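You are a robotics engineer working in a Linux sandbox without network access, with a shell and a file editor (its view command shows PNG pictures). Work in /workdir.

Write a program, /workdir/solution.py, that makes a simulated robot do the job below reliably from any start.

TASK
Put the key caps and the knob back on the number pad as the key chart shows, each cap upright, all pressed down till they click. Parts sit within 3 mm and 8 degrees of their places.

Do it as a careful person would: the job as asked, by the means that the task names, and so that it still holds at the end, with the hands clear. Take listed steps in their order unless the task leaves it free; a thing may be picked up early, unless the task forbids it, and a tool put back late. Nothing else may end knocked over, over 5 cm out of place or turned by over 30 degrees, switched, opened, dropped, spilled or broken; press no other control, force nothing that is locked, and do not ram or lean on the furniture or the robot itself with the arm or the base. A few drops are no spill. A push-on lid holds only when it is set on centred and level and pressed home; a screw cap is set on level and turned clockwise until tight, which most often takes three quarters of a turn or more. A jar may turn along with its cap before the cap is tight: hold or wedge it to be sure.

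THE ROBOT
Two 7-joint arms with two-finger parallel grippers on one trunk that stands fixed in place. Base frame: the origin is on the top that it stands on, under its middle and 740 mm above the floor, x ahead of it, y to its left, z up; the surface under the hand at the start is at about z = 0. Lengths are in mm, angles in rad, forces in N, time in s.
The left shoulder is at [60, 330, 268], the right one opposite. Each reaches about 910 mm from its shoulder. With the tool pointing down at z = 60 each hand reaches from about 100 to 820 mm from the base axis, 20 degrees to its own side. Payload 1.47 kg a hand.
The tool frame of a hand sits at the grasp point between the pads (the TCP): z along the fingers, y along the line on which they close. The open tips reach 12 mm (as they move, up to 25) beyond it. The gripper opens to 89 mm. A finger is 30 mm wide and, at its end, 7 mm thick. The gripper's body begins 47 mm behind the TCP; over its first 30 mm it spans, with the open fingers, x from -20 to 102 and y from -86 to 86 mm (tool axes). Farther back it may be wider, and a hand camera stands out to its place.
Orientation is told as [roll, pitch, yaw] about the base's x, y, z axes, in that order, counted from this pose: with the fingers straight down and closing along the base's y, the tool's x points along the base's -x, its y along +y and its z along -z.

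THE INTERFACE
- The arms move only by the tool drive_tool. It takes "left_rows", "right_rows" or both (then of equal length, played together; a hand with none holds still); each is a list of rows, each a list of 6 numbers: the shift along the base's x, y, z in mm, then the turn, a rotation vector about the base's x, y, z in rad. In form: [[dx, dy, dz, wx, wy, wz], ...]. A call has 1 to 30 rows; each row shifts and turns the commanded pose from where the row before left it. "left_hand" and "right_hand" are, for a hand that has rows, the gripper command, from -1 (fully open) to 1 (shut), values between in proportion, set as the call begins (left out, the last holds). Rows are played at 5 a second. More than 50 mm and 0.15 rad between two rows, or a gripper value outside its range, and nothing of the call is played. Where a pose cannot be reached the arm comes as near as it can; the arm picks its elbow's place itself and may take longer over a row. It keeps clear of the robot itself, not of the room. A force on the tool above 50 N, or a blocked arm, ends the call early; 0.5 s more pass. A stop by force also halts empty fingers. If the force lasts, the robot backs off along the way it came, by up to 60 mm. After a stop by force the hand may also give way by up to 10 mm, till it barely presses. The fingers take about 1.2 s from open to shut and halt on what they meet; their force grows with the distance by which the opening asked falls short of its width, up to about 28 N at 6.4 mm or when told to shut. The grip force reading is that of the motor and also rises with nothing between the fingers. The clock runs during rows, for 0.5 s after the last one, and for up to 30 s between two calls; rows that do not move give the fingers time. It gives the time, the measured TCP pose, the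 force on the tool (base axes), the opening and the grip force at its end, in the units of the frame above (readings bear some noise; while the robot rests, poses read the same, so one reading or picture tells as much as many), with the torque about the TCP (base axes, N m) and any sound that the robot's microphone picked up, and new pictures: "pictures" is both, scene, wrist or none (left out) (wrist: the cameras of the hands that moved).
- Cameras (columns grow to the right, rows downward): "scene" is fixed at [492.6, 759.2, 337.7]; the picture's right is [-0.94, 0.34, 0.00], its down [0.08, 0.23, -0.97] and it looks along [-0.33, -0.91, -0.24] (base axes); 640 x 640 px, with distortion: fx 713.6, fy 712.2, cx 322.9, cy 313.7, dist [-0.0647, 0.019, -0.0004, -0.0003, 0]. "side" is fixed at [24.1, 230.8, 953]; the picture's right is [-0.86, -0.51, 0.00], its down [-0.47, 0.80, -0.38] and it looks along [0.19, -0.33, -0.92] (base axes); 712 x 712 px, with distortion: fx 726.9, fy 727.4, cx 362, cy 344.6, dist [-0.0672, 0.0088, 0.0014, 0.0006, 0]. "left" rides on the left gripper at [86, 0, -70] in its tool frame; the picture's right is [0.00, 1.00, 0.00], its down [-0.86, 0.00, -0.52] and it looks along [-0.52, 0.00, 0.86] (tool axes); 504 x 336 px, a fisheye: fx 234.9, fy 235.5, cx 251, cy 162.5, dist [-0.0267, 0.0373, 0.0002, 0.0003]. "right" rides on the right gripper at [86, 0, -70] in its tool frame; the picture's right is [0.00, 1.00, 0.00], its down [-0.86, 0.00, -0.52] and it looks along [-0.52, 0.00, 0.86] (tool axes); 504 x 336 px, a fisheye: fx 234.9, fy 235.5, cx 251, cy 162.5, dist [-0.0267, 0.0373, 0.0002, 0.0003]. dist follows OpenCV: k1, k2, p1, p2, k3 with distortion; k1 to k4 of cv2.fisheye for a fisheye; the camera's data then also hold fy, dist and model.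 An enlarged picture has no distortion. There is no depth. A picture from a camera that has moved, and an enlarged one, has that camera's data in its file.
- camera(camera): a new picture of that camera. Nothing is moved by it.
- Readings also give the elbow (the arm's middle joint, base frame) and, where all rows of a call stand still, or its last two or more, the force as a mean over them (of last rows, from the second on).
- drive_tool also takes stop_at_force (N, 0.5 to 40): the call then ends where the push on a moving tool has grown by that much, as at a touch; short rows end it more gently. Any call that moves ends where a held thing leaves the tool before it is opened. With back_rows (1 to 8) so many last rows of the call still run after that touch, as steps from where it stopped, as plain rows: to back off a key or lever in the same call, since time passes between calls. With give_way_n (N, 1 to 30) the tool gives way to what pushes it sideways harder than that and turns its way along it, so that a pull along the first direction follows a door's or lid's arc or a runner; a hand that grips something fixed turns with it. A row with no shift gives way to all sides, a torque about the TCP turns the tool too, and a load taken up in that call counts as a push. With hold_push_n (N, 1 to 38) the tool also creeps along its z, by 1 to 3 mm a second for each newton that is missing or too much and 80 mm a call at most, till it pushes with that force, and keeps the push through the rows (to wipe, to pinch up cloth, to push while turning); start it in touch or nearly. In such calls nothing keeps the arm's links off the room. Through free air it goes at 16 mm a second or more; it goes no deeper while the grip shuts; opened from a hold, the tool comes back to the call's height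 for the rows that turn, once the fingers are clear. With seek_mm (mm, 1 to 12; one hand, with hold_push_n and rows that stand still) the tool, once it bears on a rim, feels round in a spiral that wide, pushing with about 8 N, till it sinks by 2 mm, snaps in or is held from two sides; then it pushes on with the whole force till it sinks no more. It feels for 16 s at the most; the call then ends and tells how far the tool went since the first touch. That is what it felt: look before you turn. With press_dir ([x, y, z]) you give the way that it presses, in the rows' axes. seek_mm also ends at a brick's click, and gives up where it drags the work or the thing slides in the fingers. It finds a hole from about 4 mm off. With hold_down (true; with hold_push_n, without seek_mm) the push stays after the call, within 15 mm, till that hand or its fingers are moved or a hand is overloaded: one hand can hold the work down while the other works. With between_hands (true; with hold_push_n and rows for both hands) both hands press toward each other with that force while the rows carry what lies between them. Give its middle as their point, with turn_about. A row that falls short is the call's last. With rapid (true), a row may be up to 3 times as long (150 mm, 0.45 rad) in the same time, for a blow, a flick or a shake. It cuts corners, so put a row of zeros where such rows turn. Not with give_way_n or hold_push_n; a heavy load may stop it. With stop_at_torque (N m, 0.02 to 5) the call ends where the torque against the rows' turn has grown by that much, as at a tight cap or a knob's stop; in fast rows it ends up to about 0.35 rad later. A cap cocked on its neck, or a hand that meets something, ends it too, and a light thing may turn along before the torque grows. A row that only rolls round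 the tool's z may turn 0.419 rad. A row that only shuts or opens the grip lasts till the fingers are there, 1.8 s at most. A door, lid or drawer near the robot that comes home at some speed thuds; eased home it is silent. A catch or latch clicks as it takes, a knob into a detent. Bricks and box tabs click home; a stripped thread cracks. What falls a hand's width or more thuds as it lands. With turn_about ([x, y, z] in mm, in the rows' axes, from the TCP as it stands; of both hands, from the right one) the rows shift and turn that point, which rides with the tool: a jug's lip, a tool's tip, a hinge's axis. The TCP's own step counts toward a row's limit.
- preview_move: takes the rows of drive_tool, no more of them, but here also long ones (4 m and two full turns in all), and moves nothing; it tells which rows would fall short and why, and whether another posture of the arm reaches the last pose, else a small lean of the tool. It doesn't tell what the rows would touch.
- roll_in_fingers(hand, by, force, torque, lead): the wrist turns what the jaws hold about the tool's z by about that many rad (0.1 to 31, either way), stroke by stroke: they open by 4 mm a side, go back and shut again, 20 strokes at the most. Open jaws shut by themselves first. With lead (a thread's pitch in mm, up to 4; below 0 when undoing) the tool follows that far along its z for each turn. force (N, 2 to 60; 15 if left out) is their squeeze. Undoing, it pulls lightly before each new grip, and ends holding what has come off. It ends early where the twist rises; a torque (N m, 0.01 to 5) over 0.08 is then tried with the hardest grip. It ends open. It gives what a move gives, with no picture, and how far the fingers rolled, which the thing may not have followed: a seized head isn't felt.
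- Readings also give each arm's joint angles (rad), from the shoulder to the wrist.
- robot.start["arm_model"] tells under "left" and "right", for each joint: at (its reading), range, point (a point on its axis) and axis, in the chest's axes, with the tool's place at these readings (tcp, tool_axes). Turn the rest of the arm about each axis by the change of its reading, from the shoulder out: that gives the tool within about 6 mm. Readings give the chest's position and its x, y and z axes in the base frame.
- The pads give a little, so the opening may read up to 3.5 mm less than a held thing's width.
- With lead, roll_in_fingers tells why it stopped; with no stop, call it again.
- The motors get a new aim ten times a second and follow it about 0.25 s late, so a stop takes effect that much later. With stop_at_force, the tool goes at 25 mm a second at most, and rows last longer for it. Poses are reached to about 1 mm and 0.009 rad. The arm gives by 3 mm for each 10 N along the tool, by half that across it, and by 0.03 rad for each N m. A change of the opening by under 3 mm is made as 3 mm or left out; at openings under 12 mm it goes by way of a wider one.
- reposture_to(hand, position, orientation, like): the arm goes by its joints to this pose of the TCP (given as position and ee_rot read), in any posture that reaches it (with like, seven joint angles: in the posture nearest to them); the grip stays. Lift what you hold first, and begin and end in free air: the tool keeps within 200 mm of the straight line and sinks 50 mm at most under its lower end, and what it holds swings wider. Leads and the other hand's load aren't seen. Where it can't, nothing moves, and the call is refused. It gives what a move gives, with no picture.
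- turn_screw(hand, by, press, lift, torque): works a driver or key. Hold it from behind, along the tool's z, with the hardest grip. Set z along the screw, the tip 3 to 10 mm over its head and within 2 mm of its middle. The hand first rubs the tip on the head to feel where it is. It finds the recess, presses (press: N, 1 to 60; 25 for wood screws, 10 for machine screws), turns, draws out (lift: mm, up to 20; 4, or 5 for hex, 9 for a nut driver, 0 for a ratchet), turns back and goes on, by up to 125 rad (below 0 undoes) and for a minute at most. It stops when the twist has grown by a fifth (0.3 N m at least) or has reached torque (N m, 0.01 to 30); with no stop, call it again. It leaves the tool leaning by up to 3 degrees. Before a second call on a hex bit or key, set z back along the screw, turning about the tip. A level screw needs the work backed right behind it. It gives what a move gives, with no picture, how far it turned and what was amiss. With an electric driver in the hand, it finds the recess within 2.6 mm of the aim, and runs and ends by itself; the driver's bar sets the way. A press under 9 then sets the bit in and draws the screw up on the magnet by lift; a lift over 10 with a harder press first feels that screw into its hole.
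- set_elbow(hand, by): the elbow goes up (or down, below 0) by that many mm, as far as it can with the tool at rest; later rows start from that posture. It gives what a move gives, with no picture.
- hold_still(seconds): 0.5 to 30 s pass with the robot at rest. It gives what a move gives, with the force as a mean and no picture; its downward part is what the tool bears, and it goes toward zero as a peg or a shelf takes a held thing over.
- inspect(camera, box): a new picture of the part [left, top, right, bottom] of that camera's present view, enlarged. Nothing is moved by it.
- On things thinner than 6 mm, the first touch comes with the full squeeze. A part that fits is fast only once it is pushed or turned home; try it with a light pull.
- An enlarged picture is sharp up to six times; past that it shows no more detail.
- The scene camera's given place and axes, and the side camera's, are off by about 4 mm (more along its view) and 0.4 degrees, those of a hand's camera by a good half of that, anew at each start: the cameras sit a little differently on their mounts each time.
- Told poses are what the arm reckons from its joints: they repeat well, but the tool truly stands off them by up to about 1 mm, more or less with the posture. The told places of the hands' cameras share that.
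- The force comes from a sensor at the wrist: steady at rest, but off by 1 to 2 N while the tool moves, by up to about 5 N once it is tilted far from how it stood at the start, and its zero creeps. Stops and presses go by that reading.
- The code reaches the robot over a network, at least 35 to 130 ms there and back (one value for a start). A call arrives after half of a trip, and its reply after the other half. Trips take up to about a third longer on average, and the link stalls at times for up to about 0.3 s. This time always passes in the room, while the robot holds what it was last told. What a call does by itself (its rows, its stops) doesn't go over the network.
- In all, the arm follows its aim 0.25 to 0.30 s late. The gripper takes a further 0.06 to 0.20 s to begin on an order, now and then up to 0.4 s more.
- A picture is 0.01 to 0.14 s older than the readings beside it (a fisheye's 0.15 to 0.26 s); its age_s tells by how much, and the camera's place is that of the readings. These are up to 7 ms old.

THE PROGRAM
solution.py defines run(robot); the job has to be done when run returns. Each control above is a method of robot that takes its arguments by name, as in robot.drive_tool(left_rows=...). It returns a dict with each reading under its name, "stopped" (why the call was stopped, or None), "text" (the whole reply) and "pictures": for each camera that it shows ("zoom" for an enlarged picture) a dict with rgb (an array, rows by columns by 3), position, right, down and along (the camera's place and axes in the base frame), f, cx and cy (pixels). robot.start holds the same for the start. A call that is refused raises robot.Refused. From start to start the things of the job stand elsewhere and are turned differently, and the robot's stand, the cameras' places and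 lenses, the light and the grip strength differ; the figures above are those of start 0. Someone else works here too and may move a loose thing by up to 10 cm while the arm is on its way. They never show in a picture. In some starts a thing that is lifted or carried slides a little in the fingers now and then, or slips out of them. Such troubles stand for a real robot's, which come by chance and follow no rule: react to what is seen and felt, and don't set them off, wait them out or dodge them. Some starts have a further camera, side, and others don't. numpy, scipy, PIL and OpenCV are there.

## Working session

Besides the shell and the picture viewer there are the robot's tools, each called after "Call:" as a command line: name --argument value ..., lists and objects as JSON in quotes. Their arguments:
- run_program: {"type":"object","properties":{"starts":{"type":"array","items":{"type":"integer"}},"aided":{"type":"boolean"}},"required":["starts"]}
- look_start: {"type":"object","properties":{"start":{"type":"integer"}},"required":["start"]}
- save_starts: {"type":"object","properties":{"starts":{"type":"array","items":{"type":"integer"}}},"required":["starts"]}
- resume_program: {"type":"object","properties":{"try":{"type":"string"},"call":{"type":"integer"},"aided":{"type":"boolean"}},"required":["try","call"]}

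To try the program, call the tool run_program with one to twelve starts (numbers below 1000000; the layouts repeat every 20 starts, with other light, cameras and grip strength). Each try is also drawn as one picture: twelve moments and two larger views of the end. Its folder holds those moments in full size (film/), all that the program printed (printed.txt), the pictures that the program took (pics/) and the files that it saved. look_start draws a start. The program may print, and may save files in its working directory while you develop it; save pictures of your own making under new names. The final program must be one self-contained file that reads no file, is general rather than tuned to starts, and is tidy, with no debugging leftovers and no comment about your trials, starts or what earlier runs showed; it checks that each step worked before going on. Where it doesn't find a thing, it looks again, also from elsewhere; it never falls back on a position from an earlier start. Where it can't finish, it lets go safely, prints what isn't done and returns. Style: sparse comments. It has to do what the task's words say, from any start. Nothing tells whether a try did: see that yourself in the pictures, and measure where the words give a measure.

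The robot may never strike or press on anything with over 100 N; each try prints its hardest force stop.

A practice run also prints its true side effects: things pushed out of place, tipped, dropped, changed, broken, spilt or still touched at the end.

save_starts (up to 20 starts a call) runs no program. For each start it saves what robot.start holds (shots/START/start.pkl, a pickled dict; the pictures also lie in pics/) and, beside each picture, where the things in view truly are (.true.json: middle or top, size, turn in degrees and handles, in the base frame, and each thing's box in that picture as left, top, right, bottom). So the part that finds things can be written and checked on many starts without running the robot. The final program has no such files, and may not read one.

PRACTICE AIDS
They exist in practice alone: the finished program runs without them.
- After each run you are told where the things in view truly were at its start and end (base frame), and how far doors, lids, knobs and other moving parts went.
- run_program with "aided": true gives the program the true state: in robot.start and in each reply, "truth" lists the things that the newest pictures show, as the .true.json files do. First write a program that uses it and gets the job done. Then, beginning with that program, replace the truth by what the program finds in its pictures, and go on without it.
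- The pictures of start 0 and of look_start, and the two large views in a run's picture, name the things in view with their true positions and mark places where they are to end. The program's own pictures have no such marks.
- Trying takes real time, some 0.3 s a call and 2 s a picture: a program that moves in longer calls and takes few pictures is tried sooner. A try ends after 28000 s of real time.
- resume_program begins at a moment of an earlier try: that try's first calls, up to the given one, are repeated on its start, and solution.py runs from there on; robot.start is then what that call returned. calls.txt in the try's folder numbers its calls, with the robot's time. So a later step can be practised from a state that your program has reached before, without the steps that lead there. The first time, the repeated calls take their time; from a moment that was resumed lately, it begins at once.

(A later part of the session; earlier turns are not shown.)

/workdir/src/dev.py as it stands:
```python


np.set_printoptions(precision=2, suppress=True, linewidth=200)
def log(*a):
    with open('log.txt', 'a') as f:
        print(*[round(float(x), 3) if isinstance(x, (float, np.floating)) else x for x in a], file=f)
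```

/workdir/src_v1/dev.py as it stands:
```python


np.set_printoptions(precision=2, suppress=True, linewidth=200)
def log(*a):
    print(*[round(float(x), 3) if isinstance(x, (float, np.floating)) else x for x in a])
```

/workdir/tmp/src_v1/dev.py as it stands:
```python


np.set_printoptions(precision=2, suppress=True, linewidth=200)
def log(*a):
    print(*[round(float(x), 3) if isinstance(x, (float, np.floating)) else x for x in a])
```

```bash
cd /workdir && cat src/c_arm.py src/d_scene.py
```

```text
# ---------------------------------------------------------------- the arms

# Spheres round the right arm, upright with all joints at 0: link, from, to, radius, count.
LINKS = [(0, (0, 0, 20), (0, 0, 80), 65, 3), (0, (0, 0, 120), (0, 0, 220), 52, 4),
         (1, (0, 0, 268), (0, 75, 268), 50, 2),
         (2, (0, 80, 310), (0, 70, 400), 48, 3), (2, (0, 0, 410), (0, 0, 410), 48, 1),
         (3, (0, 0, 460), (52, -65, 561), 50, 3), (4, (52, 0, 561), (52, 60, 561), 48, 2),
         (4, (20, 50, 620), (-25, 10, 740), 46, 3), (4, (20, -30, 620), (-25, -10, 740), 46, 3),
         (5, (-25, 0, 790), (-25, -20, 903), 45, 3), (5, (-25, 35, 830), (-25, 55, 903), 40, 2),
         (6, (-63, 0, 903), (-101, 0, 903), 45, 2), (6, (-101, 0, 945), (-101, 0, 990), 45, 2)]
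# Spheres round the gripper, in tool axes: middle and radius.
GRIPPER = np.array([(x, side * y, z, r) for side in (1, -1) for x, y, z, r in (
    (8, 22, 15, 7), (-8, 22, 15, 7), (0, 33, -9, 16), (0, 53, -47, 16), (0, 22, -77, 34), (0, 14, -124, 40))]
    + [(-42, 0, -122, 22), (87, 0, -76, 22), (62, 0, -98, 14)], float)
JOINT_LOW = np.array([-2.6, -1.7, -2.5, 0.5, -2.5, -1.3, -2.5])
JOINT_HIGH = np.array([2.6, 1.7, 2.5, 2.85, 2.5, 2.7, 2.5])


def tip_reach(gap):
    """How far the finger tips stand beyond the TCP at this opening."""
    return np.sqrt(53 ** 2 - ((gap - 19) / 2) ** 2) - 28


def gripper_points(span, gap):
    """Points on the gripper at this opening, and on the fingers' way as they close to span; in tool axes."""
    tip, outside = tip_reach(span), gap / 2 + 7
    finger = np.r_[box_points([0, outside / 2 + span / 4, tip - 15], [15, outside / 2 - span / 4, 15], (11, 5, 6)),
                   box_points([0, outside + 5, tip - 23], [8, 0, 17], (5, 1, 6)),
                   box_points([0, outside + 12, tip - 42], [15, 12, 0], (6, 5, 1))]
    return np.r_[finger, finger * [1, -1, 1], box_points([41, 0, -47], [61, 55, 0], (18, 16, 1))]


class Model:
    """Kinematics of one arm, for many postures at a time."""

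    def __init__(self, start, side):
        told = start['arm_model'][side]
        chest, origin = np.array(start['chest axes']), np.array(start['chest position'])
        self.at = np.array(told['at'])
        self.point = np.array(told['point']) @ chest + origin
        self.axis = np.array(told['axis']) @ chest
        self.axis /= np.linalg.norm(self.axis, axis=1, keepdims=True)
        self.tcp = np.array(told['tcp']) @ chest + origin
        self.tool = rotv(rotvec((np.array(told['tool_axes']) @ chest).T))
        self.base = at_height(self.point[0], 0)
        R, t = self.frames(np.zeros((1, 7)))
        balls = [(k, (self.base + p * [1, -np.sign(self.base[1]), 1] - t[0, k]) @ R[0, k], r)
                 for k, a, b, r, n in LINKS for p in np.linspace(a, b, n)]
        balls += [(7, self.tcp + self.tool @ g[:3], g[3]) for g in GRIPPER]
        self.link, self.middle, self.radius = (np.array(column) for column in zip(*balls))

    def frames(self, q):
        turns = rotv((self.axis * (q - self.at)[..., None]).reshape(-1, 3)).reshape(-1, 7, 3, 3)
        R, t = np.tile(np.eye(3), (len(q), 8, 1, 1)), np.zeros((len(q), 8, 3))
        for i in range(7):
            R[:, i + 1] = R[:, i] @ turns[:, i]
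            t[:, i + 1] = t[:, i] + (R[:, i] - R[:, i + 1]) @ self.point[i]
        return R, t

    def pose(self, q):
        R, t = self.frames(q)
        return R[:, 7] @ self.tcp + t[:, 7], R[:, 7] @ self.tool

    def spheres(self, q):
        R, t = self.frames(q)
        return np.einsum('nsij,sj->nsi', R[:, self.link], self.middle) + t[:, self.link]

    def step(self, q, p, axes, free=np.ones(7)):
        """The least joint motion toward a pose, as the arm itself makes it."""
        R, t = self.frames(q)
        tcp = R[:, 7] @ self.tcp + t[:, 7]
        axis = np.einsum('nkij,kj->nki', R[:, :7], self.axis)
        arm = tcp[:, None] - np.einsum('nkij,kj->nki', R[:, :7], self.point) - t[:, :7]
        J = np.concatenate([np.cross(axis, arm) / 1000, axis], -1) * free[:, None]
        miss = np.c_[(p - tcp) / 1000, rotvec(axes @ (R[:, 7] @ self.tool).transpose(0, 2, 1))]
        dq = (J @ np.linalg.solve(J.transpose(0, 2, 1) @ J + 1e-5 * np.eye(6), miss[..., None]))[..., 0]
        return q + dq / np.maximum(1, abs(dq).max(1, keepdims=True) / 0.7)

    def bearing(self, p):
        return np.arctan2(p[..., 1] - self.base[1], p[..., 0] - self.base[0])

    def solve(self, p, axes, swivel):
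        """Postures with the third joint at swivel, and whether they reach the poses."""
        q = np.tile([0, 0.1, 0, 2.0, 0, 1.04, 0], (len(p), 1))
        q[:, 0], q[:, 2] = np.sign(self.axis[0, 2]) * self.bearing(p) - swivel, swivel
        roll = self.pose(q)[1].transpose(0, 2, 1) @ axes
        q[:, 6] = np.arctan2(roll[:, 1, 0], roll[:, 0, 0]) * np.sign(self.axis[6] @ self.tool[:, 2])
        for _ in range(12):
            q = self.step(q, p, axes, np.array([1, 1, 0, 1, 1, 1, 1.]))
        return wrap(q), np.linalg.norm(self.pose(q)[0] - p, axis=1) < 0.5

    def twist(self, start, yaw, end, end_yaw):
        """The turn from yaw to end_yaw that doesn't pass the last joint's stop."""
        a, b = self.bearing(start), self.bearing(end)
        return b + (end_yaw - b) % (2 * np.pi) - a - (yaw - a) % (2 * np.pi)


class Hand:
    """Moves, touches and pictures of one arm."""

    def __init__(self, robot, side):
        self.robot, self.side = robot, side
        self.model = Model(robot.start, side)
        self.reply = robot.start
        self.wood = table_tint(View(robot.start['pictures'][side]))
        self.offset = np.zeros(3)
        self.touches, self.levels, self.trail, self.refused = [], [], [], []
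        self.gauged = self.clicked = False
        self.held, self.asked = None, 89

    def reading(self, name):
        return np.array(self.reply[f'{self.side}_{name}'], float)

    @property
    def position(self):
        return self.reading('position')

    @property
    def axes(self):
        return Rotation.from_euler('xyz', self.reading('ee_rot')).as_matrix() @ tool_axes(0.)

    @property
    def yaw(self):
        return self.reading('ee_rot')[2]

    @property
    def pitch(self):
        return self.reading('ee_rot')[1]

    @property
    def joints(self):
        return self.reading('joint angles')

    @property
    def gap(self):
        return float(self.reading('finger_gap'))

    @property
    def tips(self):
        return self.position[2] - tip_reach(self.gap)

    @property
    def table(self):
        """The height of the table as this arm reckons it."""
        return float(np.median(self.touches)) if self.touches else 0.

    @property
    def pad_level(self):
        """The same, under the pad."""
        return float(np.median(self.levels[-5:])) if self.levels else self.table

    @property
    def load(self):
        """The held part in the base frame; held has it in tool axes."""
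        return self.held._replace(axes=self.axes @ self.held.axes, middle=self.position + self.axes @ self.held.middle)

    @load.setter
    def load(self, part):
        self.held = part._replace(axes=self.axes.T @ part.axes, middle=(part.middle - self.position) @ self.axes)

    def note(self, reply):
        """Takes in a move's reply; tells why the move was stopped."""
        self.reply = reply
        self.clicked |= any(line.startswith('heard') and ('snap' in line or 'click' in line)
                            for line in self.reply['text'].splitlines())
        if (self.reply['stopped'] and 'as was asked' not in self.reply['stopped']) or 'heard' in self.reply['text']:  #D
            log('   ', [l[:120] for l in self.reply['text'].splitlines() if l.startswith(('heard', 'stopped'))], self.position)  #D
        if self.held and ('left the tool' in (self.reply['stopped'] or '') or self.gap < self.asked + 1):
            self.held = None
            raise Trouble('it slipped out of the fingers')
        return self.reply['stopped']

    def drive(self, rows, gap=None, **options):
        if gap is not None:
            self.asked = gap
            options[f'{self.side}_hand'] = float(np.clip(1 - 2 * gap / 88.7, -1, 1))
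        for i in range(0, len(rows), 30):
            options[f'{self.side}_rows'] = np.array(rows[i:i + 30], float).tolist()
            try:
                if self.note(self.robot.drive_tool(**options)):
                    break
            except self.robot.Refused as refusal:
                raise Trouble(refusal) from refusal
        return self.reply['stopped']

    def move(self, p, turn=None, pitch=0., gap=None, pace=30, **options):
        """A straight move; with turn, the tool also yaws by that much and goes to that pitch."""
        shift, swing = np.asarray(p, float) - self.position, 0 if turn is None else np.hypot(turn, pitch - self.pitch)
        count = int(np.ceil(max(1, np.linalg.norm(shift) / pace, swing / 0.12)))
        rows = np.zeros((count + 1, 6))
        rows[:-1, :3] = shift / count
        if turn is not None:
            axes = tool_axes(self.yaw + np.linspace(0, turn, count + 1), np.linspace(self.pitch, pitch, count + 1))
            axes[0] = self.axes
            turns = rotvec(axes[1:] @ axes[:-1].transpose(0, 2, 1))
            rows[:-1, 3:] = turns / np.maximum(1, np.linalg.norm(turns, axis=1, keepdims=True) / 0.145)
        if self.drive(rows, gap, **options):
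            raise Trouble(self.reply['stopped'])
        if 'out of reach' in self.reply['text'] and np.linalg.norm(self.position - p) > 4:
            raise Trouble('the arm fell short')

    def rise(self, z, gap=None, pace=30):
        if self.position[2] < z - 1:
            self.move(at_height(self.position, z), gap=gap, pace=pace)
        elif gap is not None:
            self.grip(gap)

    def grip(self, gap):
        self.drive(np.zeros((2 + int(abs(gap - self.gap) / 12), 6)), gap)

    def take(self, part, gap, widest):
        self.grip(gap)
        if not gap + 1.4 < self.gap < widest:
            raise Trouble('the grip missed')
        self.load = part

    def release(self, by=7):
        self.held = None
        self.grip(self.gap + by)

    def feel_down(self, slow, fast=0.):
        """Sinks by at most fast + slow, till the tool touches something."""
        steps = []
        for way, pace in ((fast, 4), (slow, 0.7)):
            count = int(np.ceil(way / pace))
            steps += [[0, 0, -way / count, 0, 0, 0] for _ in range(count)]
        return self.drive(steps + [[0] * 6], stop_at_force=3)

    def reposture(self, q):
        """Goes to a posture, unless the robot finds no way there."""
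        start, (p, axes) = self.joints, (a[0] for a in self.model.pose(q[None]))
        angles = Rotation.from_matrix(axes @ tool_axes(0.).T).as_euler('xyz')
        try:
            stopped = self.note(self.robot.reposture_to(hand=self.side, position=p.tolist(),
                                                        orientation=angles.tolist(), like=q.tolist()))
        except self.robot.Refused:
            log('   refused', self.side, self.joints, q)  #D
            self.refused.append((start, q))
            return False
        self.trail.append(start)
        if abs(self.joints - q).max() > 0.45 and q is not PARKED:  #D
            log('   reposture off', q, self.joints)  #D
        if stopped or np.linalg.norm(self.position - p) > 10:
            raise Trouble(stopped or 'the arm fell short')
        return True

    def look(self):
        return View(self.robot.camera(camera=self.side)['pictures'][self.side], self.offset, self.wood)

    def zoom(self, points):
        """An enlarged picture that takes in the points."""
        right, down, along = (self.axes @ CAMERA_AXES).T
        lens = View(dict(self.robot.start['pictures'][self.side], right=right, down=down, along=along,
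                         position=self.position + self.axes @ CAMERA_AT), self.offset)
        u = lens.project(np.reshape(points, (-1, 3)))
        size = np.array(lens.rgb.shape[1::-1])
        half = int(np.clip(np.ptp(u, axis=0).max() / 2 + 1, 42, size.min() // 2))
        middle = np.clip(np.round((u.min(0) + u.max(0)) / 2), half, size - half)
        box = [int(b) for b in np.r_[middle - half, middle + half]]
        return View(self.robot.inspect(camera=self.side, box=box)['pictures']['zoom'], self.offset, self.wood)


# ---------------------------------------------------------------- keeping clear

LOOK_Z, CARRY_Z, HIGH_Z = 110, 80, 330
TRUNK_POLE = np.linspace([0, 0, 110], [-110, 0, 790], 25)
PARKED = np.array([1.8, 0, -1.9, 0.95, 0, 2.19, -1.5])
YAWS = np.arange(16) * np.pi / 8
BARRED = 200
GUARD = 12  # the robot won't bring its own links close together


class Arms:
    """Chooses postures and ways that miss the room, the chart and the robot itself."""

    def __init__(self, robot):
        self.hands = [Hand(robot, 'left'), Hand(robot, 'right')]
        self.active = None
        wall = find_wall(View(robot.start['pictures']['right'], wood=self.hands[1].wood))
        self.room = np.array([[-350, wall], [700, 700]])
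        self.chart = np.array([385, 0, -np.pi / 2, CARD_LEAN, 0])
        self.chart_span = -900, 900

    def other(self, hand):
        return self.hands[1 - self.hands.index(hand)]

    @property
    def ready(self):
        """Both hands, the one at work first."""
        return [self.active, self.other(self.active)]

    def chart_distance(self, points):
        along, behind, z = np.moveaxis((points - at_height(self.chart, 0)) @ rotz(self.chart[2]), -1, 0)
        c, s = np.cos(CARD_LEAN), np.sin(CARD_LEAN)
        return np.max([z * s - behind * c, z - CARD_HIGH * c, self.chart_span[0] - along,
                       along - self.chart_span[1]], axis=0)

    def clearance(self, hand, q, other_q):
        model, other = hand.model, self.other(hand).model
        balls = model.spheres(q)
        moving, far, near = model.link > 1, model.link > 4, model.link < 3
        p, link = balls[:, moving], model.link[moving]
        rest = np.r_[other.spheres(other_q[None])[0], TRUNK_POLE]
        sizes = np.r_[other.radius + GUARD, np.full(len(TRUNK_POLE), 25)]
        walls = np.minimum(p[..., :2] - self.room[0], self.room[1] - p[..., :2]).min(-1) - 20 * (link > 5)
        foot = np.maximum(np.linalg.norm(p[..., :2], axis=-1) - 50, p[..., 2] - 90)
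        room = np.min([walls, self.chart_distance(p), foot, box_distance(p, [-10, 0, 95], [77, 28, 13]),
                       np.where(link < 7, p[..., 2] - 15, np.inf),
                       (cdist(p.reshape(-1, 3), rest) - sizes).min(-1).reshape(foot.shape)], axis=0)
        own = np.linalg.norm(balls[:, far, None] - balls[:, None, near], axis=-1) - model.radius[near] - GUARD
        return np.minimum((room - model.radius[moving]).min(1), (own.min(-1) - model.radius[far]).min(1))

    def strain(self, hand, q):
        """The cost of postures: small in free room and far from the joints' stops."""
        room = self.clearance(hand, q, PARKED)
        beyond = np.maximum(0, np.maximum(JOINT_LOW - q, q - JOINT_HIGH)).max(1)
< truncated lines 317-396 >
...pe(targets, (-1, 3)) - eye) @ axes, -1, 0)
            hidden = ((x > 0.1 * z) | (-x > 0.82 * z) | (abs(y) > 1.3 * z)).mean(1)
            q, cost = self.posture(hand, eye - axes @ CAMERA_AT, axes, 150 * hidden)
            if cost < 22:
                with suppress(Trouble):
                    self.use(hand)
                    self.travel(hand, q)
                    if hand.gap < 80:
                        hand.grip(89)
                    return hand
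        log('   no view from', eyes[0])  #D
        return None

    def aim_down(self, hands, middle, z, targets):
        eyes = [at_height(middle + pull * ([270, 0, 0] - middle), z) for pull in (0, 0.25, 0.5)]
        return self.aim(hands, eyes, targets, 0.28)


# ---------------------------------------------------------------- finding things

TABLE_MIDDLE, TABLE_HALF = np.array([310, 0, 14]), np.array([300, 500])
STANDPOINTS = [(0, 400), (40, 440), (-70, 370)]
UNKNOWN_Z = 32


class Scene(Arms):
    """Knows where the chart, the pad and the parts are."""

    def __init__(self, robot):
        super().__init__(robot)
        self.places = dict(USUAL)
        self.pad = None
        self.loose, self.seated, self.unclear = {}, set(), []
        self.last_place = dict.fromkeys(USUAL, TABLE_MIDDLE)
        self.foreign, self.mapped, self.fixed = np.zeros((3, *MAP.shape[:2]), bool)

    def slot(self, name, z=0.):
        return self.pad[:3] + rotz(self.pad[3]) @ self.places[name] + z * UP

    def home(self, name):
        return Part(rotz(self.pad[3]), self.slot(name, SEAT_Z + SIZE[name][2] / 2), True)

    @property
    def pad_middle(self):
        return TABLE_MIDDLE if self.pad is None else self.pad[:3] + rotz(self.pad[3]) @ PAD_MIDDLE

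    def on_pad(self, t):
        return self.pad is not None and box_distance(((t - self.pad_middle) @ rotz(self.pad[3]))[:2], 0, PAD_SIZE / 2) < 0

    def lose(self, name):
        self.last_place[name] = self.loose.pop(name).middle

    def study_chart(self):
        for hand, y, z in ((self.hands[0], 60, 380), (self.hands[1], -20, 380), (self.hands[0], 0, 430)):
            if not self.aim([hand], [np.array([210, y, z])], [500, y, 130], -0.5, np.zeros(1)):
                continue
            score, chart = find_chart(hand.look())
            log('chart', score, chart, 'wall', self.room[0, 1])  #D
            if score > 0.7:
                self.chart, self.chart_span = chart, (CARD_LEFT, CARD_RIGHT)
                score, places = read_chart(hand.zoom(diagram_points(chart, grid(46, 66, 0.5) + [0, 10, 0])), chart)
                log('read', score, [n for n in places if (places[n] != USUAL[n]).any()])  #D
                if score > 0.7:
                    self.places = places
                    return
        raise Trouble('the key chart could not be read')

    def map_table(self, middle, half, shift=0, z=350):
        """Maps a part of the table anew, in squares of 200 mm; the camera stands shift mm ahead of their middle."""
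        steps = (np.round(m) + np.arange(100 - h, h, 200) for m, h in zip(middle, half))
        xs, ys = (np.unique(s.clip(m - h + 100, m + h - 100)) for s, m, h in zip(steps, TABLE_MIDDLE, TABLE_HALF))
        for y in sorted(ys, key=lambda y: -y * self.active.model.base[1]):
            squares = np.array([[x, y, 14] for x in xs])
            hand = self.aim_down(self.ready, squares.mean(0) + [shift, 0, 0], z, squares[:, None] + box_points(
                [0, 0, 0], [90, 90, 0], (3, 3, 1)))
            for square in squares if hand else []:
                self.scan(hand, square)

    def looks(self, near):
        """Maps the table anew, ever farther round near; yields after each look."""
        for half in (100, 300):
            self.map_table(near, (half, half))
            yield half
        for standpoint in STANDPOINTS:
            self.map_table(TABLE_MIDDLE, TABLE_HALF, *standpoint)
            yield np.inf

    def scan(self, hand, middle):
        """Brings the map and the loose parts in one square up to date."""
        def covered(p):
            return (np.all(abs(p - middle)[..., :2] <= 106, -1) & view.shows(p, 2) & view.before_fingers(p)
                    & (self.chart_distance(view.slide(p, 0)) > 3))

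        def explains(name, colour, t):
            part = self.loose[name]
            return COLOUR[name] == colour and box_distance((t - part.middle) @ part.axes, 0, SIZE[name] / 2) < 6

        points = grid(126, 126, 1) + middle
        if (self.chart_distance(points[20:-20, 20:-20]) < 10).all():
            return
        view = hand.zoom(points[::12, ::12])
        fresh = covered(points)
        if not fresh.any():
            return
        shown = view.shows(points, 2) & view.before_fingers(points) & (self.chart_distance(view.slide(points, 0)) > 3)
        foreign, seeds = scan_table(view, points, shown)
        self.foreign[cells(points[fresh])], self.mapped[cells(points[fresh])] = foreign[fresh], True
        for name in list(self.loose):
            if covered(self.loose[name].middle) and not any(explains(name, *seed) for seed in seeds):
                self.lose(name)
        seeds = [(colour, t) for colour, t in seeds if covered(t) and not self.on_pad(t) and not self.fixed[cells(t)]]
        for colour, t in seeds:
            if colour != 'yellow':
                self.read_lying(hand, view, colour, t)
        seeds = [seed for seed in self.unclear if not covered(seed[1])] + seeds
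        self.unclear = [seed for seed in seeds if not any(explains(name, *seed) for name in self.loose)]

    def read_lying(self, hand, view, colour, t):
        """Notes the cap that stands upright on the table at t, if there is one."""
        score, name, R, top = read_cap(view, colour == 'teal', np.eye(3), t, 9, TURNS)
        if 0.6 < score < 0.93:
            score, name, R, top = read_cap(hand.zoom(grid(25, 25, 1 / 25) + t), colour == 'teal', np.eye(3), t, 9, TURNS)
        if 0.75 < score < 0.93: log('   weak', name, score, top)  #D
        if score > 0.9 and name not in self.seated:
            self.loose[name] = Part(R, top - 7 * UP, True)

    def relief(self, without=None, unknown=True):
        """The heights of what lies on the table, on the map's grid."""
        parts = {n: self.home(n) for n in self.seated} | self.loose
        boxes = [(part.axes, part.middle, SIZE[n] / 2, n) for n, part in parts.items()]
        axes = rotz(self.pad[3])
        boxes.append((axes, self.pad_middle, np.r_[PAD_SIZE / 2, PLATE_Z], None))
        for name in USUAL:
            for half in ([3, 3, SHAFT_TIP_Z if name == 'knob' else STEM_TIP_Z], [7, 7, HOUSING_Z]):
                boxes.append((axes, self.slot(name), half, None))
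        if unknown:
            boxes += [(np.eye(3), at_height(t, 0), [11, 11, 19], None) for _, t in self.unclear]
        heights, known = np.zeros((2, *MAP.shape[:2]), np.float32)
        corners = [(box_points([0, 0, 0], half) @ R.T + t, name) for R, t, half, name in boxes]
        for points, name in sorted(corners, key=lambda c: c[0][:, 2].max()):
            outline = cv2.convexHull(np.stack(cells(points)[::-1], 1).astype(np.int32))
            cv2.fillConvexPoly(known, outline, 1)
            if name is None or name != without:
                cv2.fillConvexPoly(heights, outline, points[:, 2].max())
        strange = cv2.morphologyEx((self.foreign & (swell(known, 10) == 0)).astype(np.float32), cv2.MORPH_OPEN, np.ones((3, 3)))
        return np.maximum(heights, UNKNOWN_Z * strange) if unknown else heights

    def see_pad(self, view, pad, reaches, spread):
        for reach in reaches:
            pad, agree = fit_pad(view, pad, pad_marks(view, pad, self.places, self.seated, reach), np.array(spread))
        return pad, agree

    def overlook(self, middle):
        area = grid(80, 80, 1 / 40) + at_height(middle, 25)
        hand = self.aim_down(self.ready, middle, 290, area)
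        return hand and hand.zoom(area)

    def fit_outline(self):
        """Finds the pad's outline on the map and fits its stems and caps from above."""
        outline = find_outline(self.foreign)
        view, table = outline and self.overlook(outline[0]), self.active.table
        if not view:
            return False
        fits = [self.see_pad(view, np.r_[at_height(outline[0], table) - rotz(a) @ PAD_MIDDLE, wrap(a)], (9, 5), (3, 0.1))
                for a in (outline[1], outline[1] + np.pi)]
        pad, agree = max(fits, key=lambda f: len(f[1]))
        log('pad', [len(f[1]) for f in fits], pad)  #D
        if len(agree) < 12:
            return False
        self.pad = np.r_[pad[:2], table, pad[3]]
        self.unclear = [seed for seed in self.unclear if not self.on_pad(seed[1])]
        return True

    def find_pad(self):
        if not any(self.fit_outline() for _ in self.looks(self.pad_middle)):
            raise Fatal('the pad was not found')

    def gauge(self, hand):
        """Finds how the camera sits on the hand, from the pad as seen from opposite sides."""
        if hand.gauged:
            return
        middle, seen = at_height(self.pad_middle, 25), []
        for turns in ([1.6, 1.2, 2.1], [-1.6, -1.2, -2.1]):
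            yaws = hand.model.bearing(middle) + np.array(turns)
            eye = at_height(middle, LOOK_Z) + tool_axes(yaws[0]) @ CAMERA_AT * [0.7, 0.7, 1]
            if not self.aim([hand], [eye], middle, 0., yaws):
                raise Trouble('the camera cannot get over the pad')
            view = hand.zoom(grid(62, 62, 1 / 62) + middle)
            pad, agree = self.see_pad(view, self.pad, (9, 4), (4, 0.05))
            log('gauge', hand.side, pad, len(agree))  #D
            if len(agree) < 10:
                raise Trouble('the pad is not where it was seen')
            seen.append((view.tool[:2, :2], pad))
        tools, pads = zip(*seen)
        solved = np.linalg.solve(np.block([[np.eye(2), -tool] for tool in tools]), np.r_[pads[0][:2], pads[1][:2]])
        hand.offset = hand.offset + np.r_[solved[2:], (pads[0][2] + pads[1][2]) / 2 - hand.table]
        hand.gauged = True
        self.pad = np.r_[solved[:2], hand.table, pads[1][3]]
        log('gauged', hand.offset, self.pad)  #D

    def take_stock(self):
        """Finds the caps and the pad; whatever else stands on the table is left alone from then on."""
        for standpoint in STANDPOINTS:
            self.map_table(TABLE_MIDDLE, TABLE_HALF, *standpoint)
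            missing = {COLOUR[n] for n in USUAL if n not in self.loose}
            log('found', len(self.loose), 'missing', [n for n in CAPS if n not in self.loose], [(c[0], *t[:2].astype(int).tolist()) for c, t in self.unclear])  #D
            if missing == {'yellow'}:
                break
        if not self.fit_outline():
            self.find_pad()
        self.unclear = [seed for seed in self.unclear if seed[0] in missing]
        self.fixed = swell(self.relief() == UNKNOWN_Z, 9) > 0
        for hand in self.ready:
            with suppress(Trouble):
                self.gauge(hand)

    def circle(self, middle, half, distance):
        """Slanting pictures of a place from up to four sides."""
        area, views = grid(half, half, 1 / half) + middle, []
        for side in np.arange(4) * np.pi / 2 + 0.6:
            eyes = [middle + rotz(side + turn) @ [0.47, 0, 0.88] * distance * far
                    for far in (1, 1.4) for turn in (0, 0.6, -0.6)]
            hand = self.aim([self.active], eyes, area) or len(views) < 3 and self.aim(self.ready[1:], eyes, area)
            if hand:
                views.append(hand.zoom(area))
        return views

    def fit_near(self, name, middle, half, distance):
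        """The views of a place, and the (score, axes, middle) of the part's shape in them."""
        views, heights = self.circle(middle, half, distance), self.relief(unknown=False)
        if len(views) < 2:
            return views, (0., np.eye(3), middle)
        # Seated caps that are plainly seen are blanked out, so as not to be taken for it.
        for view in views:
            for cap in self.seated.intersection(pad_marks(view, self.pad, self.places, self.seated, 3)):
                axes, centre, _ = self.home(cap)
                top = view.project(box_points([0, 0, 7], (SIZE[cap] / 2 - 1) * [1, 1, 0]) @ axes.T + centre)
                cv2.fillConvexPoly(view.rgb, cv2.convexHull(top.astype(np.int32)), (30, 30, 30))
        fit = fit_shape(views, name, middle, [half - 12, half - 12, 15], lambda p: heights[cells(p)], 1500 + 50 * half)
        log('  shape', name, middle, len(views), fit[0], fit[2], 'tilt', np.degrees(np.arccos(fit[1][2, 2])))  #D
        return views, fit

    def locate(self, name, near):
        """Notes the part, or a cap like it, if it lies near there any way up."""
        views, (score, R, t) = self.fit_near(name, near, 34, 185)
        if score < SHAPE_MATCH or self.fixed[cells(t)]:
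            return
        part = Part(R, t, name == 'knob')
        if name != 'knob' and R[2, 2] > 0.9:
            reads = [read_cap(view, name in TEAL, R, t + 7 * R[:, 2], 4, TURNS) for view in views]
            score, seen, R, top = max(reads, key=lambda r: r[0])
            log('  reads', seen, score)  #D
            if score > 0.9:
                name, part = seen, Part(R, top - 7 * R[:, 2], True)
        if name not in self.seated:
            self.loose[name] = part

    def search(self, name):
        """Looks for the part ever farther round the place where it was last, and on the pad."""
        near = self.last_place[name]
        for reach in self.looks(near):
            for seed in sorted(self.unclear, key=lambda s: np.linalg.norm(s[1] - near)):
                if name not in self.loose and seed[0] == COLOUR[name] and np.linalg.norm(seed[1] - near) < 1.5 * reach:
                    self.unclear = [s for s in self.unclear if s is not seed]
                    self.locate(name, seed[1])
            if name not in self.loose and reach > 100:
                score, _, t = self.fit_near(name, at_height(self.pad_middle, 25), 90, 260)[1]
                if score > 0.7 * SHAPE_MATCH:
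                    self.locate(name, t)
            if name in self.loose:
                return True
        return False

    def free_spots(self, near):
        """The (cost, place) of bare places in the middle of the table, the roomiest and nearest first."""
        free = (self.relief() == 0) & self.mapped
        room, spots = cv2.distanceTransform(free.astype(np.uint8), cv2.DIST_L2, 5)[::15, ::15], MAP[::15, ::15]
        cost = (60 - room).clip(0) / 2 + 3 * (35 - room).clip(0) + np.linalg.norm(spots - near, axis=-1) / 40
        cost += (100 - self.chart_distance(spots)).clip(0) + box_distance(spots[..., :2], [310, 0], [80, 200]).clip(0)
        for _ in range(16):
            spot = spots.reshape(-1, 3)[np.argmin(cost)]
            yield cost.min(), spot
            cost[np.linalg.norm(spots - spot, axis=-1) < 40] = np.inf
```

```bash
cd /workdir && cat src/e_job.py; cat build.py; cat brief.sh
```

```text
# ---------------------------------------------------------------- the job

PITCHES = np.array([0, 0.25, -0.25, 0.5, -0.45, 0.75, 1.0])
STEPS = 12


def top_of(name, part):
    return part.middle + part.axes[:, 2] * SIZE[name][2] / 2


def crowding(floors, points):
    """The cost of a gripper's points being near things; floors are the heights, swollen by 2 and by 6 mm."""
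    hard, soft = ((floor[cells(points)] > np.maximum(points[..., 2], 1)).mean(-1) for floor in floors)
    return BARRED * (hard > 0) + 3 * (soft > 0) + 60 * soft


def landing(name, held, span):
    """The (cost, pitch of the tool) to put a held part down as near to upright as can be."""
    up = tool_axes(0., PITCHES)[:, 2]
    tilt = np.degrees(np.arccos(np.clip(up @ held.axes[:, 2], -1, 1)))
    corners = box_points([0, 0, 0], SIZE[name] / 2) @ held.axes.T + held.middle
    fall = (corners @ up.T).min(0) - (box_points([0, 0, tip_reach(span)], [15, 0, 0]) @ up.T).min(0)
    cost = np.interp(tilt, [0, 30, 50, 97, 135, 180], [0, 4, 38, 32, 56, 60]) + 0.7 * fall.clip(0) + abs(PITCHES)
    return cost.min(), PITCHES[np.argmin(cost)]


class Job(Scene):
    def __init__(self, robot):
        super().__init__(robot)
        self.attempts = Counter()
        self.rng = np.random.default_rng(0)

    def upright(self, name):
        """Whether the part is known to stand upright on the table."""
        part = self.loose.get(name)
        return bool(part) and part.read and part.axes[2, 2] > 0.96 and part.middle[2] < SIZE[name][2] / 2 + 4

    def on_stem(self, name):
        part, home = self.loose[name], self.home(name)
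        turn = rotvec(part.axes @ home.axes.T)[:2 if name == 'knob' else 3]
        return part.read and np.all(abs(part.middle - home.middle) < [3, 3, 3.5]) and np.linalg.norm(turn) < 0.2

    def floors(self, name):
        heights = self.relief(name)
        return swell(heights, 2), swell(heights, 6)

    def plan_fit(self, hand, name, floors):
        """The best (cost, posture over the part, quarter turns of the grip) to take it to its place."""
        place, yaw = self.loose[name].middle, heading(self.loose[name].axes)
        span = SIZE[name][:2].min()
        quarters = np.array([k for k in np.arange(0, 4, 0.5 if name == 'knob' else 1) if SIZE[name][int(k) % 2] == span])
        first, last = yaw + (quarters + 1) * np.pi / 2, self.pad[3] + (np.floor(quarters) + 1) * np.pi / 2
        start, end = at_height(place, CARRY_Z), at_height(self.slot(name), CARRY_Z)
        twist = hand.model.twist(start, first, end, last)
        way = [(at_height(place, z), tool_axes(first)) for z in (LOOK_Z, 65, 25, CARRY_Z)]
        way += [(start + (end - start) * s, tool_axes(first + twist * s)) for s in np.linspace(0, 1, 11)[1:]]
        cost, over = self.follow(hand, way + [(at_height(end, 56), tool_axes(last))])
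        cost += crowding(floors, gripper_points(span, span + 9) @ tool_axes(first).transpose(0, 2, 1) + at_height(place, 25))
        cost += 0.5 * abs(twist) + 0.05 * max(0, np.linalg.norm(place - hand.model.base) - 600)
        best = np.argmin(cost)
        return cost[best], over[best], quarters[best]

    def grips(self, name, floors):
        """The (cost, place, axes, span) of ways to grip a part however it lies."""
        part, grips = self.loose[name], []
        body = surface_points(name)[0][:, 0] @ part.axes.T + part.middle
        across = [np.arctan2(a[0], -a[1]) for a in part.axes.T if abs(a[2]) < 0.8]
        for yaw, flip, skew, pitch in product(across, (0, np.pi), (0, 0.3, -0.3, 0.6, -0.6), PITCHES):
            axes = tool_axes(yaw + flip + skew, pitch)
            span, square = np.ptp(body @ axes[:, 1]), abs(axes[:, 1] @ part.axes)
            askew = np.arccos(min(1, max(np.hypot(*square[:2]), square[2]) if name == 'knob' else square.max()))
            gripper = gripper_points(span, span + 7) @ axes.T
            for offset in (0, 6, -6, 11, -11):
                place = part.middle - axes @ [offset, 0, tip_reach(span) - 6]
                place[2] = max(place[2], (floors[0][cells(gripper + place)] + 1.5 - gripper[:, 2]).max())
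                local = (body - place) @ axes
                hold = ((abs(local[:, 0]) < 15) & (local[:, 2] < tip_reach(span))).mean()
                held = Part(axes.T @ part.axes, (part.middle - place) @ axes, part.read)
                cost = np.interp(hold, [0.05, 0.15, 0.25, 0.4, 0.7], [BARRED, 70, 35, 12, 0]) + 30 * askew + 2 * abs(pitch)
                grips.append((cost + crowding(floors, gripper + place) + landing(name, held, span)[0], place, axes, span))
        return sorted(grips, key=lambda grip: grip[0])[:600]

    def plan_shift(self, hand, name, grips):
        """The best (cost, posture, place, span) to take the part to a free place of the table."""
        cost, places, axes, spans = (np.array(column) for column in zip(*grips))
        strain, over = self.follow(hand, [(places + z * UP, axes) for z in (95, 50, 0)])
        attempts = self.attempts[name, self.shift, hand]
        best = np.argmin(cost + strain + attempts * (strain / 2 + 10 * self.rng.random(len(cost))))
        return cost[best] + strain[best] + 15, over[best], places[best], spans[best]

    def check_part(self, hand, name):
        """Brings the place of an upright part up to date from close by."""
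        axes, middle, _ = self.loose[name]
        axes, top = rotz(heading(axes)), at_height(middle, hand.table + SIZE[name][2])
        view = hand.zoom(grid(26, 26, 1 / 26) + top)
        if name == 'knob':
            seen = find_knob(view, top, 12)
        else:
            score, found, axes, seen = read_cap(view, name in TEAL, axes, top, 9, np.radians([-10, 0, 10]))
            log('  look', name, found, score, seen, seen - top, np.degrees(heading(axes)))  #D
            seen = seen if found == name and score > 0.88 else None
        if seen is None:
            raise Trouble('it is not where it was seen')
        self.loose[name] = Part(axes, seen - SIZE[name][2] / 2 * UP, True)
        return self.loose[name]

    def take(self, hand, name, part, gap, widest):
        hand.take(part, gap, widest)
        self.lose(name)
        self.foreign[np.linalg.norm((MAP - part.middle)[..., :2], axis=-1) < SIZE[name].max() / 2 + 12] = False

    def pick(self, hand, name, posture, quarters):
        """Takes an upright part by its very top, since the fingers are wider than a key's place."""
        span, height = SIZE[name][:2].min(), SIZE[name][2]
        hand.rise(LOOK_Z, gap=span + 9)
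        self.travel(hand, posture)
        axes, place, _ = self.check_part(hand, name)
        hand.move(at_height(place, 46), wrap(heading(axes) + (quarters + 1) * np.pi / 2 - hand.yaw), pace=22)
        if not hand.feel_down(6, hand.tips - hand.table - 3) or abs(hand.tips - hand.table) > 2.5:
            raise Trouble('the fingers did not get down beside it')
        table = hand.tips
        hand.touches.append(table)
        z = table + height - (4.5 if name == 'knob' else 2.85) + tip_reach(span - 3)
        for k in range(5):
            hand.move(at_height(place, z + 3))
            hand.move(at_height(place, z))
            if -0.35 < hand.position[2] - z < 0.3:
                break
        log('  table', table, 'z err', hand.position[2] - z, k, 'xy', hand.position[:2] - place[:2])  #D
        self.take(hand, name, Part(axes, at_height(place, table + height / 2), True), span - 5.8, span + 1.5)

    def shift(self, hand, name, posture, place, span):
        """Moves a part that is hard to get at, or isn't upright, to a free place."""
        self.use(hand)
        hand.rise(LOOK_Z, gap=span + 7)
        self.travel(hand, posture)
        place = place - self.loose[name].middle
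        part = self.check_part(hand, name) if self.upright(name) else self.loose[name]
        place += part.middle
        hand.move(place + 30 * UP, pace=22)
        hand.move(place + 26 * UP)
        touched = hand.feel_down(5, hand.position[2] - place[2] - 5)
        if touched: log('  touched', hand.position - place)  #D
        if hand.position[2] > place[2] + 3:
            raise Trouble('the fingers did not get down beside it')
        if touched:
            hand.move(hand.position + UP)
        self.take(hand, name, part, 7, span + 3)
        log('  took', hand.gap, span, hand.position - place, hand.held.middle)  #D
        hand.rise(hand.position[2] + 30, pace=8)
        self.put_down(hand, name)

    def put_down(self, hand, name):
        """Sets the held part down on a free place of the table, turned toward upright."""
        hand.rise(LOOK_Z)
        floors, twists, plans = self.floors(name), np.linspace(-np.pi, np.pi, 13), []
        upright = landing(name, hand.held, hand.gap)[1]
        corners = box_points([0, 0, 0], SIZE[name] / 2) @ hand.held.axes.T + hand.held.middle
        askew = abs(wrap(heading(hand.load.axes) + twists - self.pad[3]))
        for pitch, (dislike, spot) in product((upright, hand.pitch), self.free_spots(self.slot(name))):
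            axes = tool_axes(hand.yaw + twists, pitch)
            gripper = gripper_points(hand.gap, hand.gap + 12) @ axes.transpose(0, 2, 1)
            z = hand.table - min(gripper[..., 2].min(), (corners @ axes[0, 2]).min())
            low = at_height(spot, z) - axes @ hand.held.middle * [1, 1, 0]
            way = [(hand.position + s * (low + 85 * UP - hand.position),
                    tool_axes(hand.yaw + s * twists, hand.pitch + s * (pitch - hand.pitch))) for s in np.linspace(0, 1, 13)[1:]]
            cost = self.trace(hand, np.tile(hand.joints, (len(twists), 1)), way + [(low + 40 * UP, axes), (low, axes)])
            cost += crowding(floors, gripper + low[:, None]) + dislike + askew + abs(twists) / 2 + 50 * (pitch != upright)
            best = np.argmin(cost)
            plans.append((cost[best], low[best], twists[best], pitch))
            if cost[best] < dislike + 6:
                break
        cost, low, twist, pitch = min(plans, key=lambda plan: plan[0])
        if cost > BARRED:
            raise Trouble('there is no place to put it down')
        hand.move(low + 85 * UP, twist, pitch, pace=25)
        hand.move(low + 22 * UP, pace=22)
        hand.feel_down(13, 16)
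        log('  put down', name, pitch, cost, hand.position - low, hand.load.middle, 'tilt', np.degrees(np.arccos(hand.load.axes[2, 2])))  #D
        self.last_place[name] = hand.load.middle
        hand.release(12)
        hand.rise(LOOK_Z)

    def check_pad(self, hand, view):
        pad = np.r_[self.pad[:2], hand.pad_level, self.pad[3]]
        marks = pad_marks(view, pad, self.places, self.seated, 6)
        free, agree = fit_pad(view, pad, marks, np.array([1, 0.01]))
        if len(agree) < 2 or np.linalg.norm(free[:2] - pad[:2]) > 4:
            log('  pad?', free - pad, len(marks), len(agree))  #D
            raise Trouble('the pad is not where it was seen')
        sink = 0.3 * (free[2] - pad[2])
        hand.offset[2] += sink
        view.eye[2] -= sink
        self.pad = fit_pad(view, pad, marks, np.array([0.01, 0.01]))[0]
        log('  pad', self.pad - pad, 'free z', free[2] - pad[2], np.degrees(self.pad[3]), len(marks), len(agree))  #D

    def check_grip(self, hand, name, view):
        """Brings the held part's pose in the fingers up to date."""
        axes, top = hand.load.axes, top_of(name, hand.load)
        was = hand.held.middle  #D
        if name == 'knob':
            top = find_knob(view, top, 6)
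        else:
            score, seen, axes, top = read_cap(view, name in TEAL, axes, top, 5, np.radians([-8, 0, 8]))
            log('  held', seen, score, hand.axes.T @ (top - 7 * axes[:, 2] - hand.position) - was, 'gap', hand.gap)  #D
            top = top if seen == name and score > 0.85 else None
        if top is None:
            raise Trouble('it does not sit right in the fingers')
        hand.load = Part(axes, top - axes[:, 2] * SIZE[name][2] / 2, True)

    def carry(self, hand, name, quarters):
        hand.move(at_height(hand.position, CARRY_Z), pace=15)
        yaw = self.pad[3] + (int(quarters) + 1) * np.pi / 2
        end = at_height(self.slot(name) - tool_axes(yaw) @ hand.held.middle, CARRY_Z)
        hand.move(end, hand.model.twist(hand.position, hand.yaw, end, yaw), pace=25)

    def set_on(self, hand, name):
        """Lowers the part till its stem is in it."""
        def foot():
            return 2 * hand.load.middle - top_of(name, hand.load)

        # The fingers may land on the neighbours before the cap is all the way down.
        depth = tip_reach(hand.gap) - top_of(name, hand.held)[2]
        over, home = (32, 23.5) if name == 'knob' else (24.5, max(21.3, SEAT_Z + depth + 0.5))
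        for offset in ((0, 0), (1.2, 0), (-1.2, 0), (0, 1.2), (0, -1.2), (2.3, 0), (-2.3, 0)):
            aim = self.slot(name) + hand.axes @ np.r_[offset, 0]
            turn = 0 if name == 'knob' else wrap(self.pad[3] - heading(hand.load.axes))
            if foot()[2] < over + 3:
                hand.rise(hand.position[2] + over + 6 - foot()[2])
            hand.move(hand.position + aim + (over + 5) * UP - foot(), turn, stop_at_force=8)
            hand.move(hand.position + aim + over * UP - foot(), stop_at_force=8)
            miss = foot() - self.slot(name)  #D
            touched = hand.feel_down(over - SEAT_Z + 1)
            log('  set', offset, miss, bool(touched), foot() - self.slot(name), 'home', home, hand.reading('force'))  #D
            if touched and foot()[2] - self.pad[2] < home:
                return
        raise Trouble('it does not go onto its stem')

    def stands(self, view, name):
        """Whether the part is seen on its stem, the right way round."""
        top = self.slot(name, SEAT_Z + SIZE[name][2] + 0.5)
        if name == 'knob':
            return find_knob(view, top, 4) is not None
        score, seen, axes, t = read_cap(view, name in TEAL, rotz(self.pad[3]), top, 4)
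        log('  stands', seen, score, t - top, np.degrees(wrap(heading(axes) - self.pad[3])))  #D
        return seen == name and score > 0.85 and np.linalg.norm(t - top) < 3

    def press(self, hand, name):
        """Presses the part with the shut fingers, harder step by step, till it clicks."""
        top = self.slot(name, SEAT_Z + SIZE[name][2])
        if not self.stands(hand.zoom(grid(20, 20, 1 / 20) + top), name):
            raise Trouble('it does not stand on its stem')
        hand.grip(0)
        hand.move(top + (tip_reach(0) + 4.5) * UP, stop_at_force=8)
        hand.feel_down(6)
        height = hand.tips - top[2]  #D
        for _ in range(16):
            force = hand.reading('force')
            if hand.clicked or force[2] > 42 or not -2.5 < hand.tips - top[2] < 3.5:
                break
            hand.drive([[force[0] / 10, force[1] / 10, -1.6, 0, 0, 0], [0] * 6])
        log('  press', height, hand.tips - top[2], hand.reading('force'), hand.clicked)  #D
        was_down = hand.reading('force')[2] > 42 and hand.tips - top[2] < 0.3
        if not hand.clicked and not was_down:
            raise Trouble('it does not click')
        if hand.clicked and name != 'knob' and abs(hand.tips - top[2]) < 1:
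            hand.levels.append(hand.tips + 0.25 - SEAT_Z - SIZE[name][2])
        self.loose.pop(name, None)
        self.seated.add(name)

    def fit(self, hand, name, posture, quarters):
        """Takes an upright part from the table to its place and presses it home."""
        self.use(hand)
        self.gauge(hand)
        self.pick(hand, name, posture, quarters)
        self.carry(hand, name, quarters)
        view = hand.zoom([grid(38, 38, 1 / 38) + p for p in (self.slot(name, 25), (self.slot(name, 50) + self.pad_middle) / 2)])
        self.check_pad(hand, view)
        self.check_grip(hand, name, view)
        hand.clicked = False
        self.set_on(hand, name)
        self.last_place[name] = self.slot(name)
        hand.release()
        hand.move(hand.position + 14 * UP)
        self.press(hand, name)

    def seat(self, hand, name, posture):
        """Presses home a part that is on its stem already."""
        self.use(hand)
        self.travel(hand, posture)
        hand.move(self.slot(name, CARRY_Z), gap=40)
        self.check_pad(hand, hand.zoom(grid(45, 45, 1 / 45) + (self.slot(name, 50) + self.pad_middle) / 2))
        hand.clicked = False
        self.press(hand, name)

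    def options(self, name, hands, easy=False):
        """The (cost, method, hand, arguments) of all that may be done next with a loose part."""
        floors, plans = self.floors(name), []
        if self.upright(name):
            plans += [(self.fit, hand, self.plan_fit(hand, name, floors)) for hand in hands]
        elif self.on_stem(name):
            axes = tool_axes(self.pad[3] + YAWS[::4])
            plans += [(self.seat, hand, self.posture(hand, self.slot(name, LOOK_Z), axes)[::-1]) for hand in hands]
        if not easy:
            grips = self.grips(name, floors)
            plans += [(self.shift, hand, self.plan_shift(hand, name, grips)) for hand in hands]
        return [(cost + 8 * self.attempts[name, method, hand] + 3 * (hand is not self.active), method, hand, how)
                for method, hand, (cost, *how) in plans if cost < BARRED]

    def let_go(self, hand, name):
        """Frees the hand after a mishap."""
        if hand.held:
            with suppress(Trouble):
                self.put_down(hand, name)
        if hand.held:
            with suppress(Trouble):
                hand.feel_down(0, hand.position[2])
            self.last_place[name] = hand.position
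        hand.release()
        hand.rise(LOOK_Z)

    def finish(self, name):
        """Works on a part till it is seated, or until nothing is left to try."""
        for _ in range(STEPS):
            if name in self.seated or name not in self.loose and not self.search(name):
                return
            plans = self.options(name, self.ready[:1], True)
            if not plans or plans[0][0] > 12:
                plans = self.options(name, self.ready)
            if not plans:
                log('no plan', name, self.loose[name].middle)  #D
                return self.lose(name)
            cost, method, hand, how = min(plans, key=lambda p: p[0])
            log('==', name, method.__name__, hand.side, cost, *how, hand.reply['clock'])  #D
            self.attempts[name, method, hand] += 1
            try:
                method(hand, name, *how)
            except Trouble as trouble:
                log('TROUBLE', name, trouble, hand.position, hand.gap)  #D
                if name in self.loose:
                    self.lose(name)
                else:
                    self.last_place[name] = hand.position
                self.let_go(hand, name)
                self.find_pad()

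    def easiest(self, names):
        for hand, name in product(self.ready, names):
            if self.upright(name) and any(plan[0] < 12 + 3 * (hand is not self.active) for plan in self.options(name, [hand], True)):
                return name
        return names[0]

    def review(self):
        """Takes back the parts that a look from above doesn't show in their places."""
        view = self.overlook(self.pad_middle)
        if view:
            self.pad = self.see_pad(view, self.pad, (5,), (1, 0.01))[0]
        for name in sorted(self.seated):
            if view and self.stands(view, name):
                continue
            log('DOUBT', name)  #D
            if not any(self.stands(close, name) for close in self.circle(self.slot(name, 32), 20, 185)):
                self.seated.remove(name)
                self.last_place[name] = self.slot(name)

    def work(self):
        self.study_chart()
        self.take_stock()
        # The knob goes last: it would be in the fingers' way.
        for group in (CAPS, CAPS, ['knob'], USUAL):
            names = [n for n in group if n not in self.seated]
            while names:
                name = self.easiest(names)
                names.remove(name)
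                with suppress(Trouble):
                    self.finish(name)
            if 'knob' in group:
                self.review()


def run(robot):
    job = Job(robot)
    try:
        job.work()
    except (Trouble, Fatal, robot.Refused) as trouble:
        print('Stopped:', trouble)
    left = [name for name in USUAL if name not in job.seated]
    print('Not seated: ' + ', '.join(left) if left else 'All parts are seated.')
import sys,re
files=['a_head','b_vision','c_arm','d_scene','e_job']
s=''.join(open(f'src/{f}.py').read() for f in files).replace('@@GLYPHS@@',open('tmp/glyphs.txt').read().strip())
mode=sys.argv[1] if len(sys.argv)>1 else 'dev'
if mode=='final':
    s=''.join(l for l in s.splitlines(True) if not l.rstrip().endswith('#D'))
else:
    s+=open('src/dev.py').read()
    if len(sys.argv)>2: s+=open(sys.argv[2]).read()
open('solution.py','w').write(s)
#!/bin/bash
# non-routine lines of the runs given
for d in "$@"; do echo "##### $d"; grep -v -E "^    [0-9A-Za-z+/-]+ [01]\.|heard: snap|^  (table|pad \[|held|set \(0, 0\)|stands [0-9A-Za-z+/-]+ 0.9|press.*True|look .* 0.9|knob held)|^gauge |^== [^ ]+ fit (left|right) [0-9]\.|^   route" $(find $d -name log.txt) $d/printed.txt -h | sed -E 's/array\(//g; s/np\.float(32|64)//g; s/ +/ /g; s/, 14\. \]\)/]/g' | cut -c1-${W:-170}; done
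```

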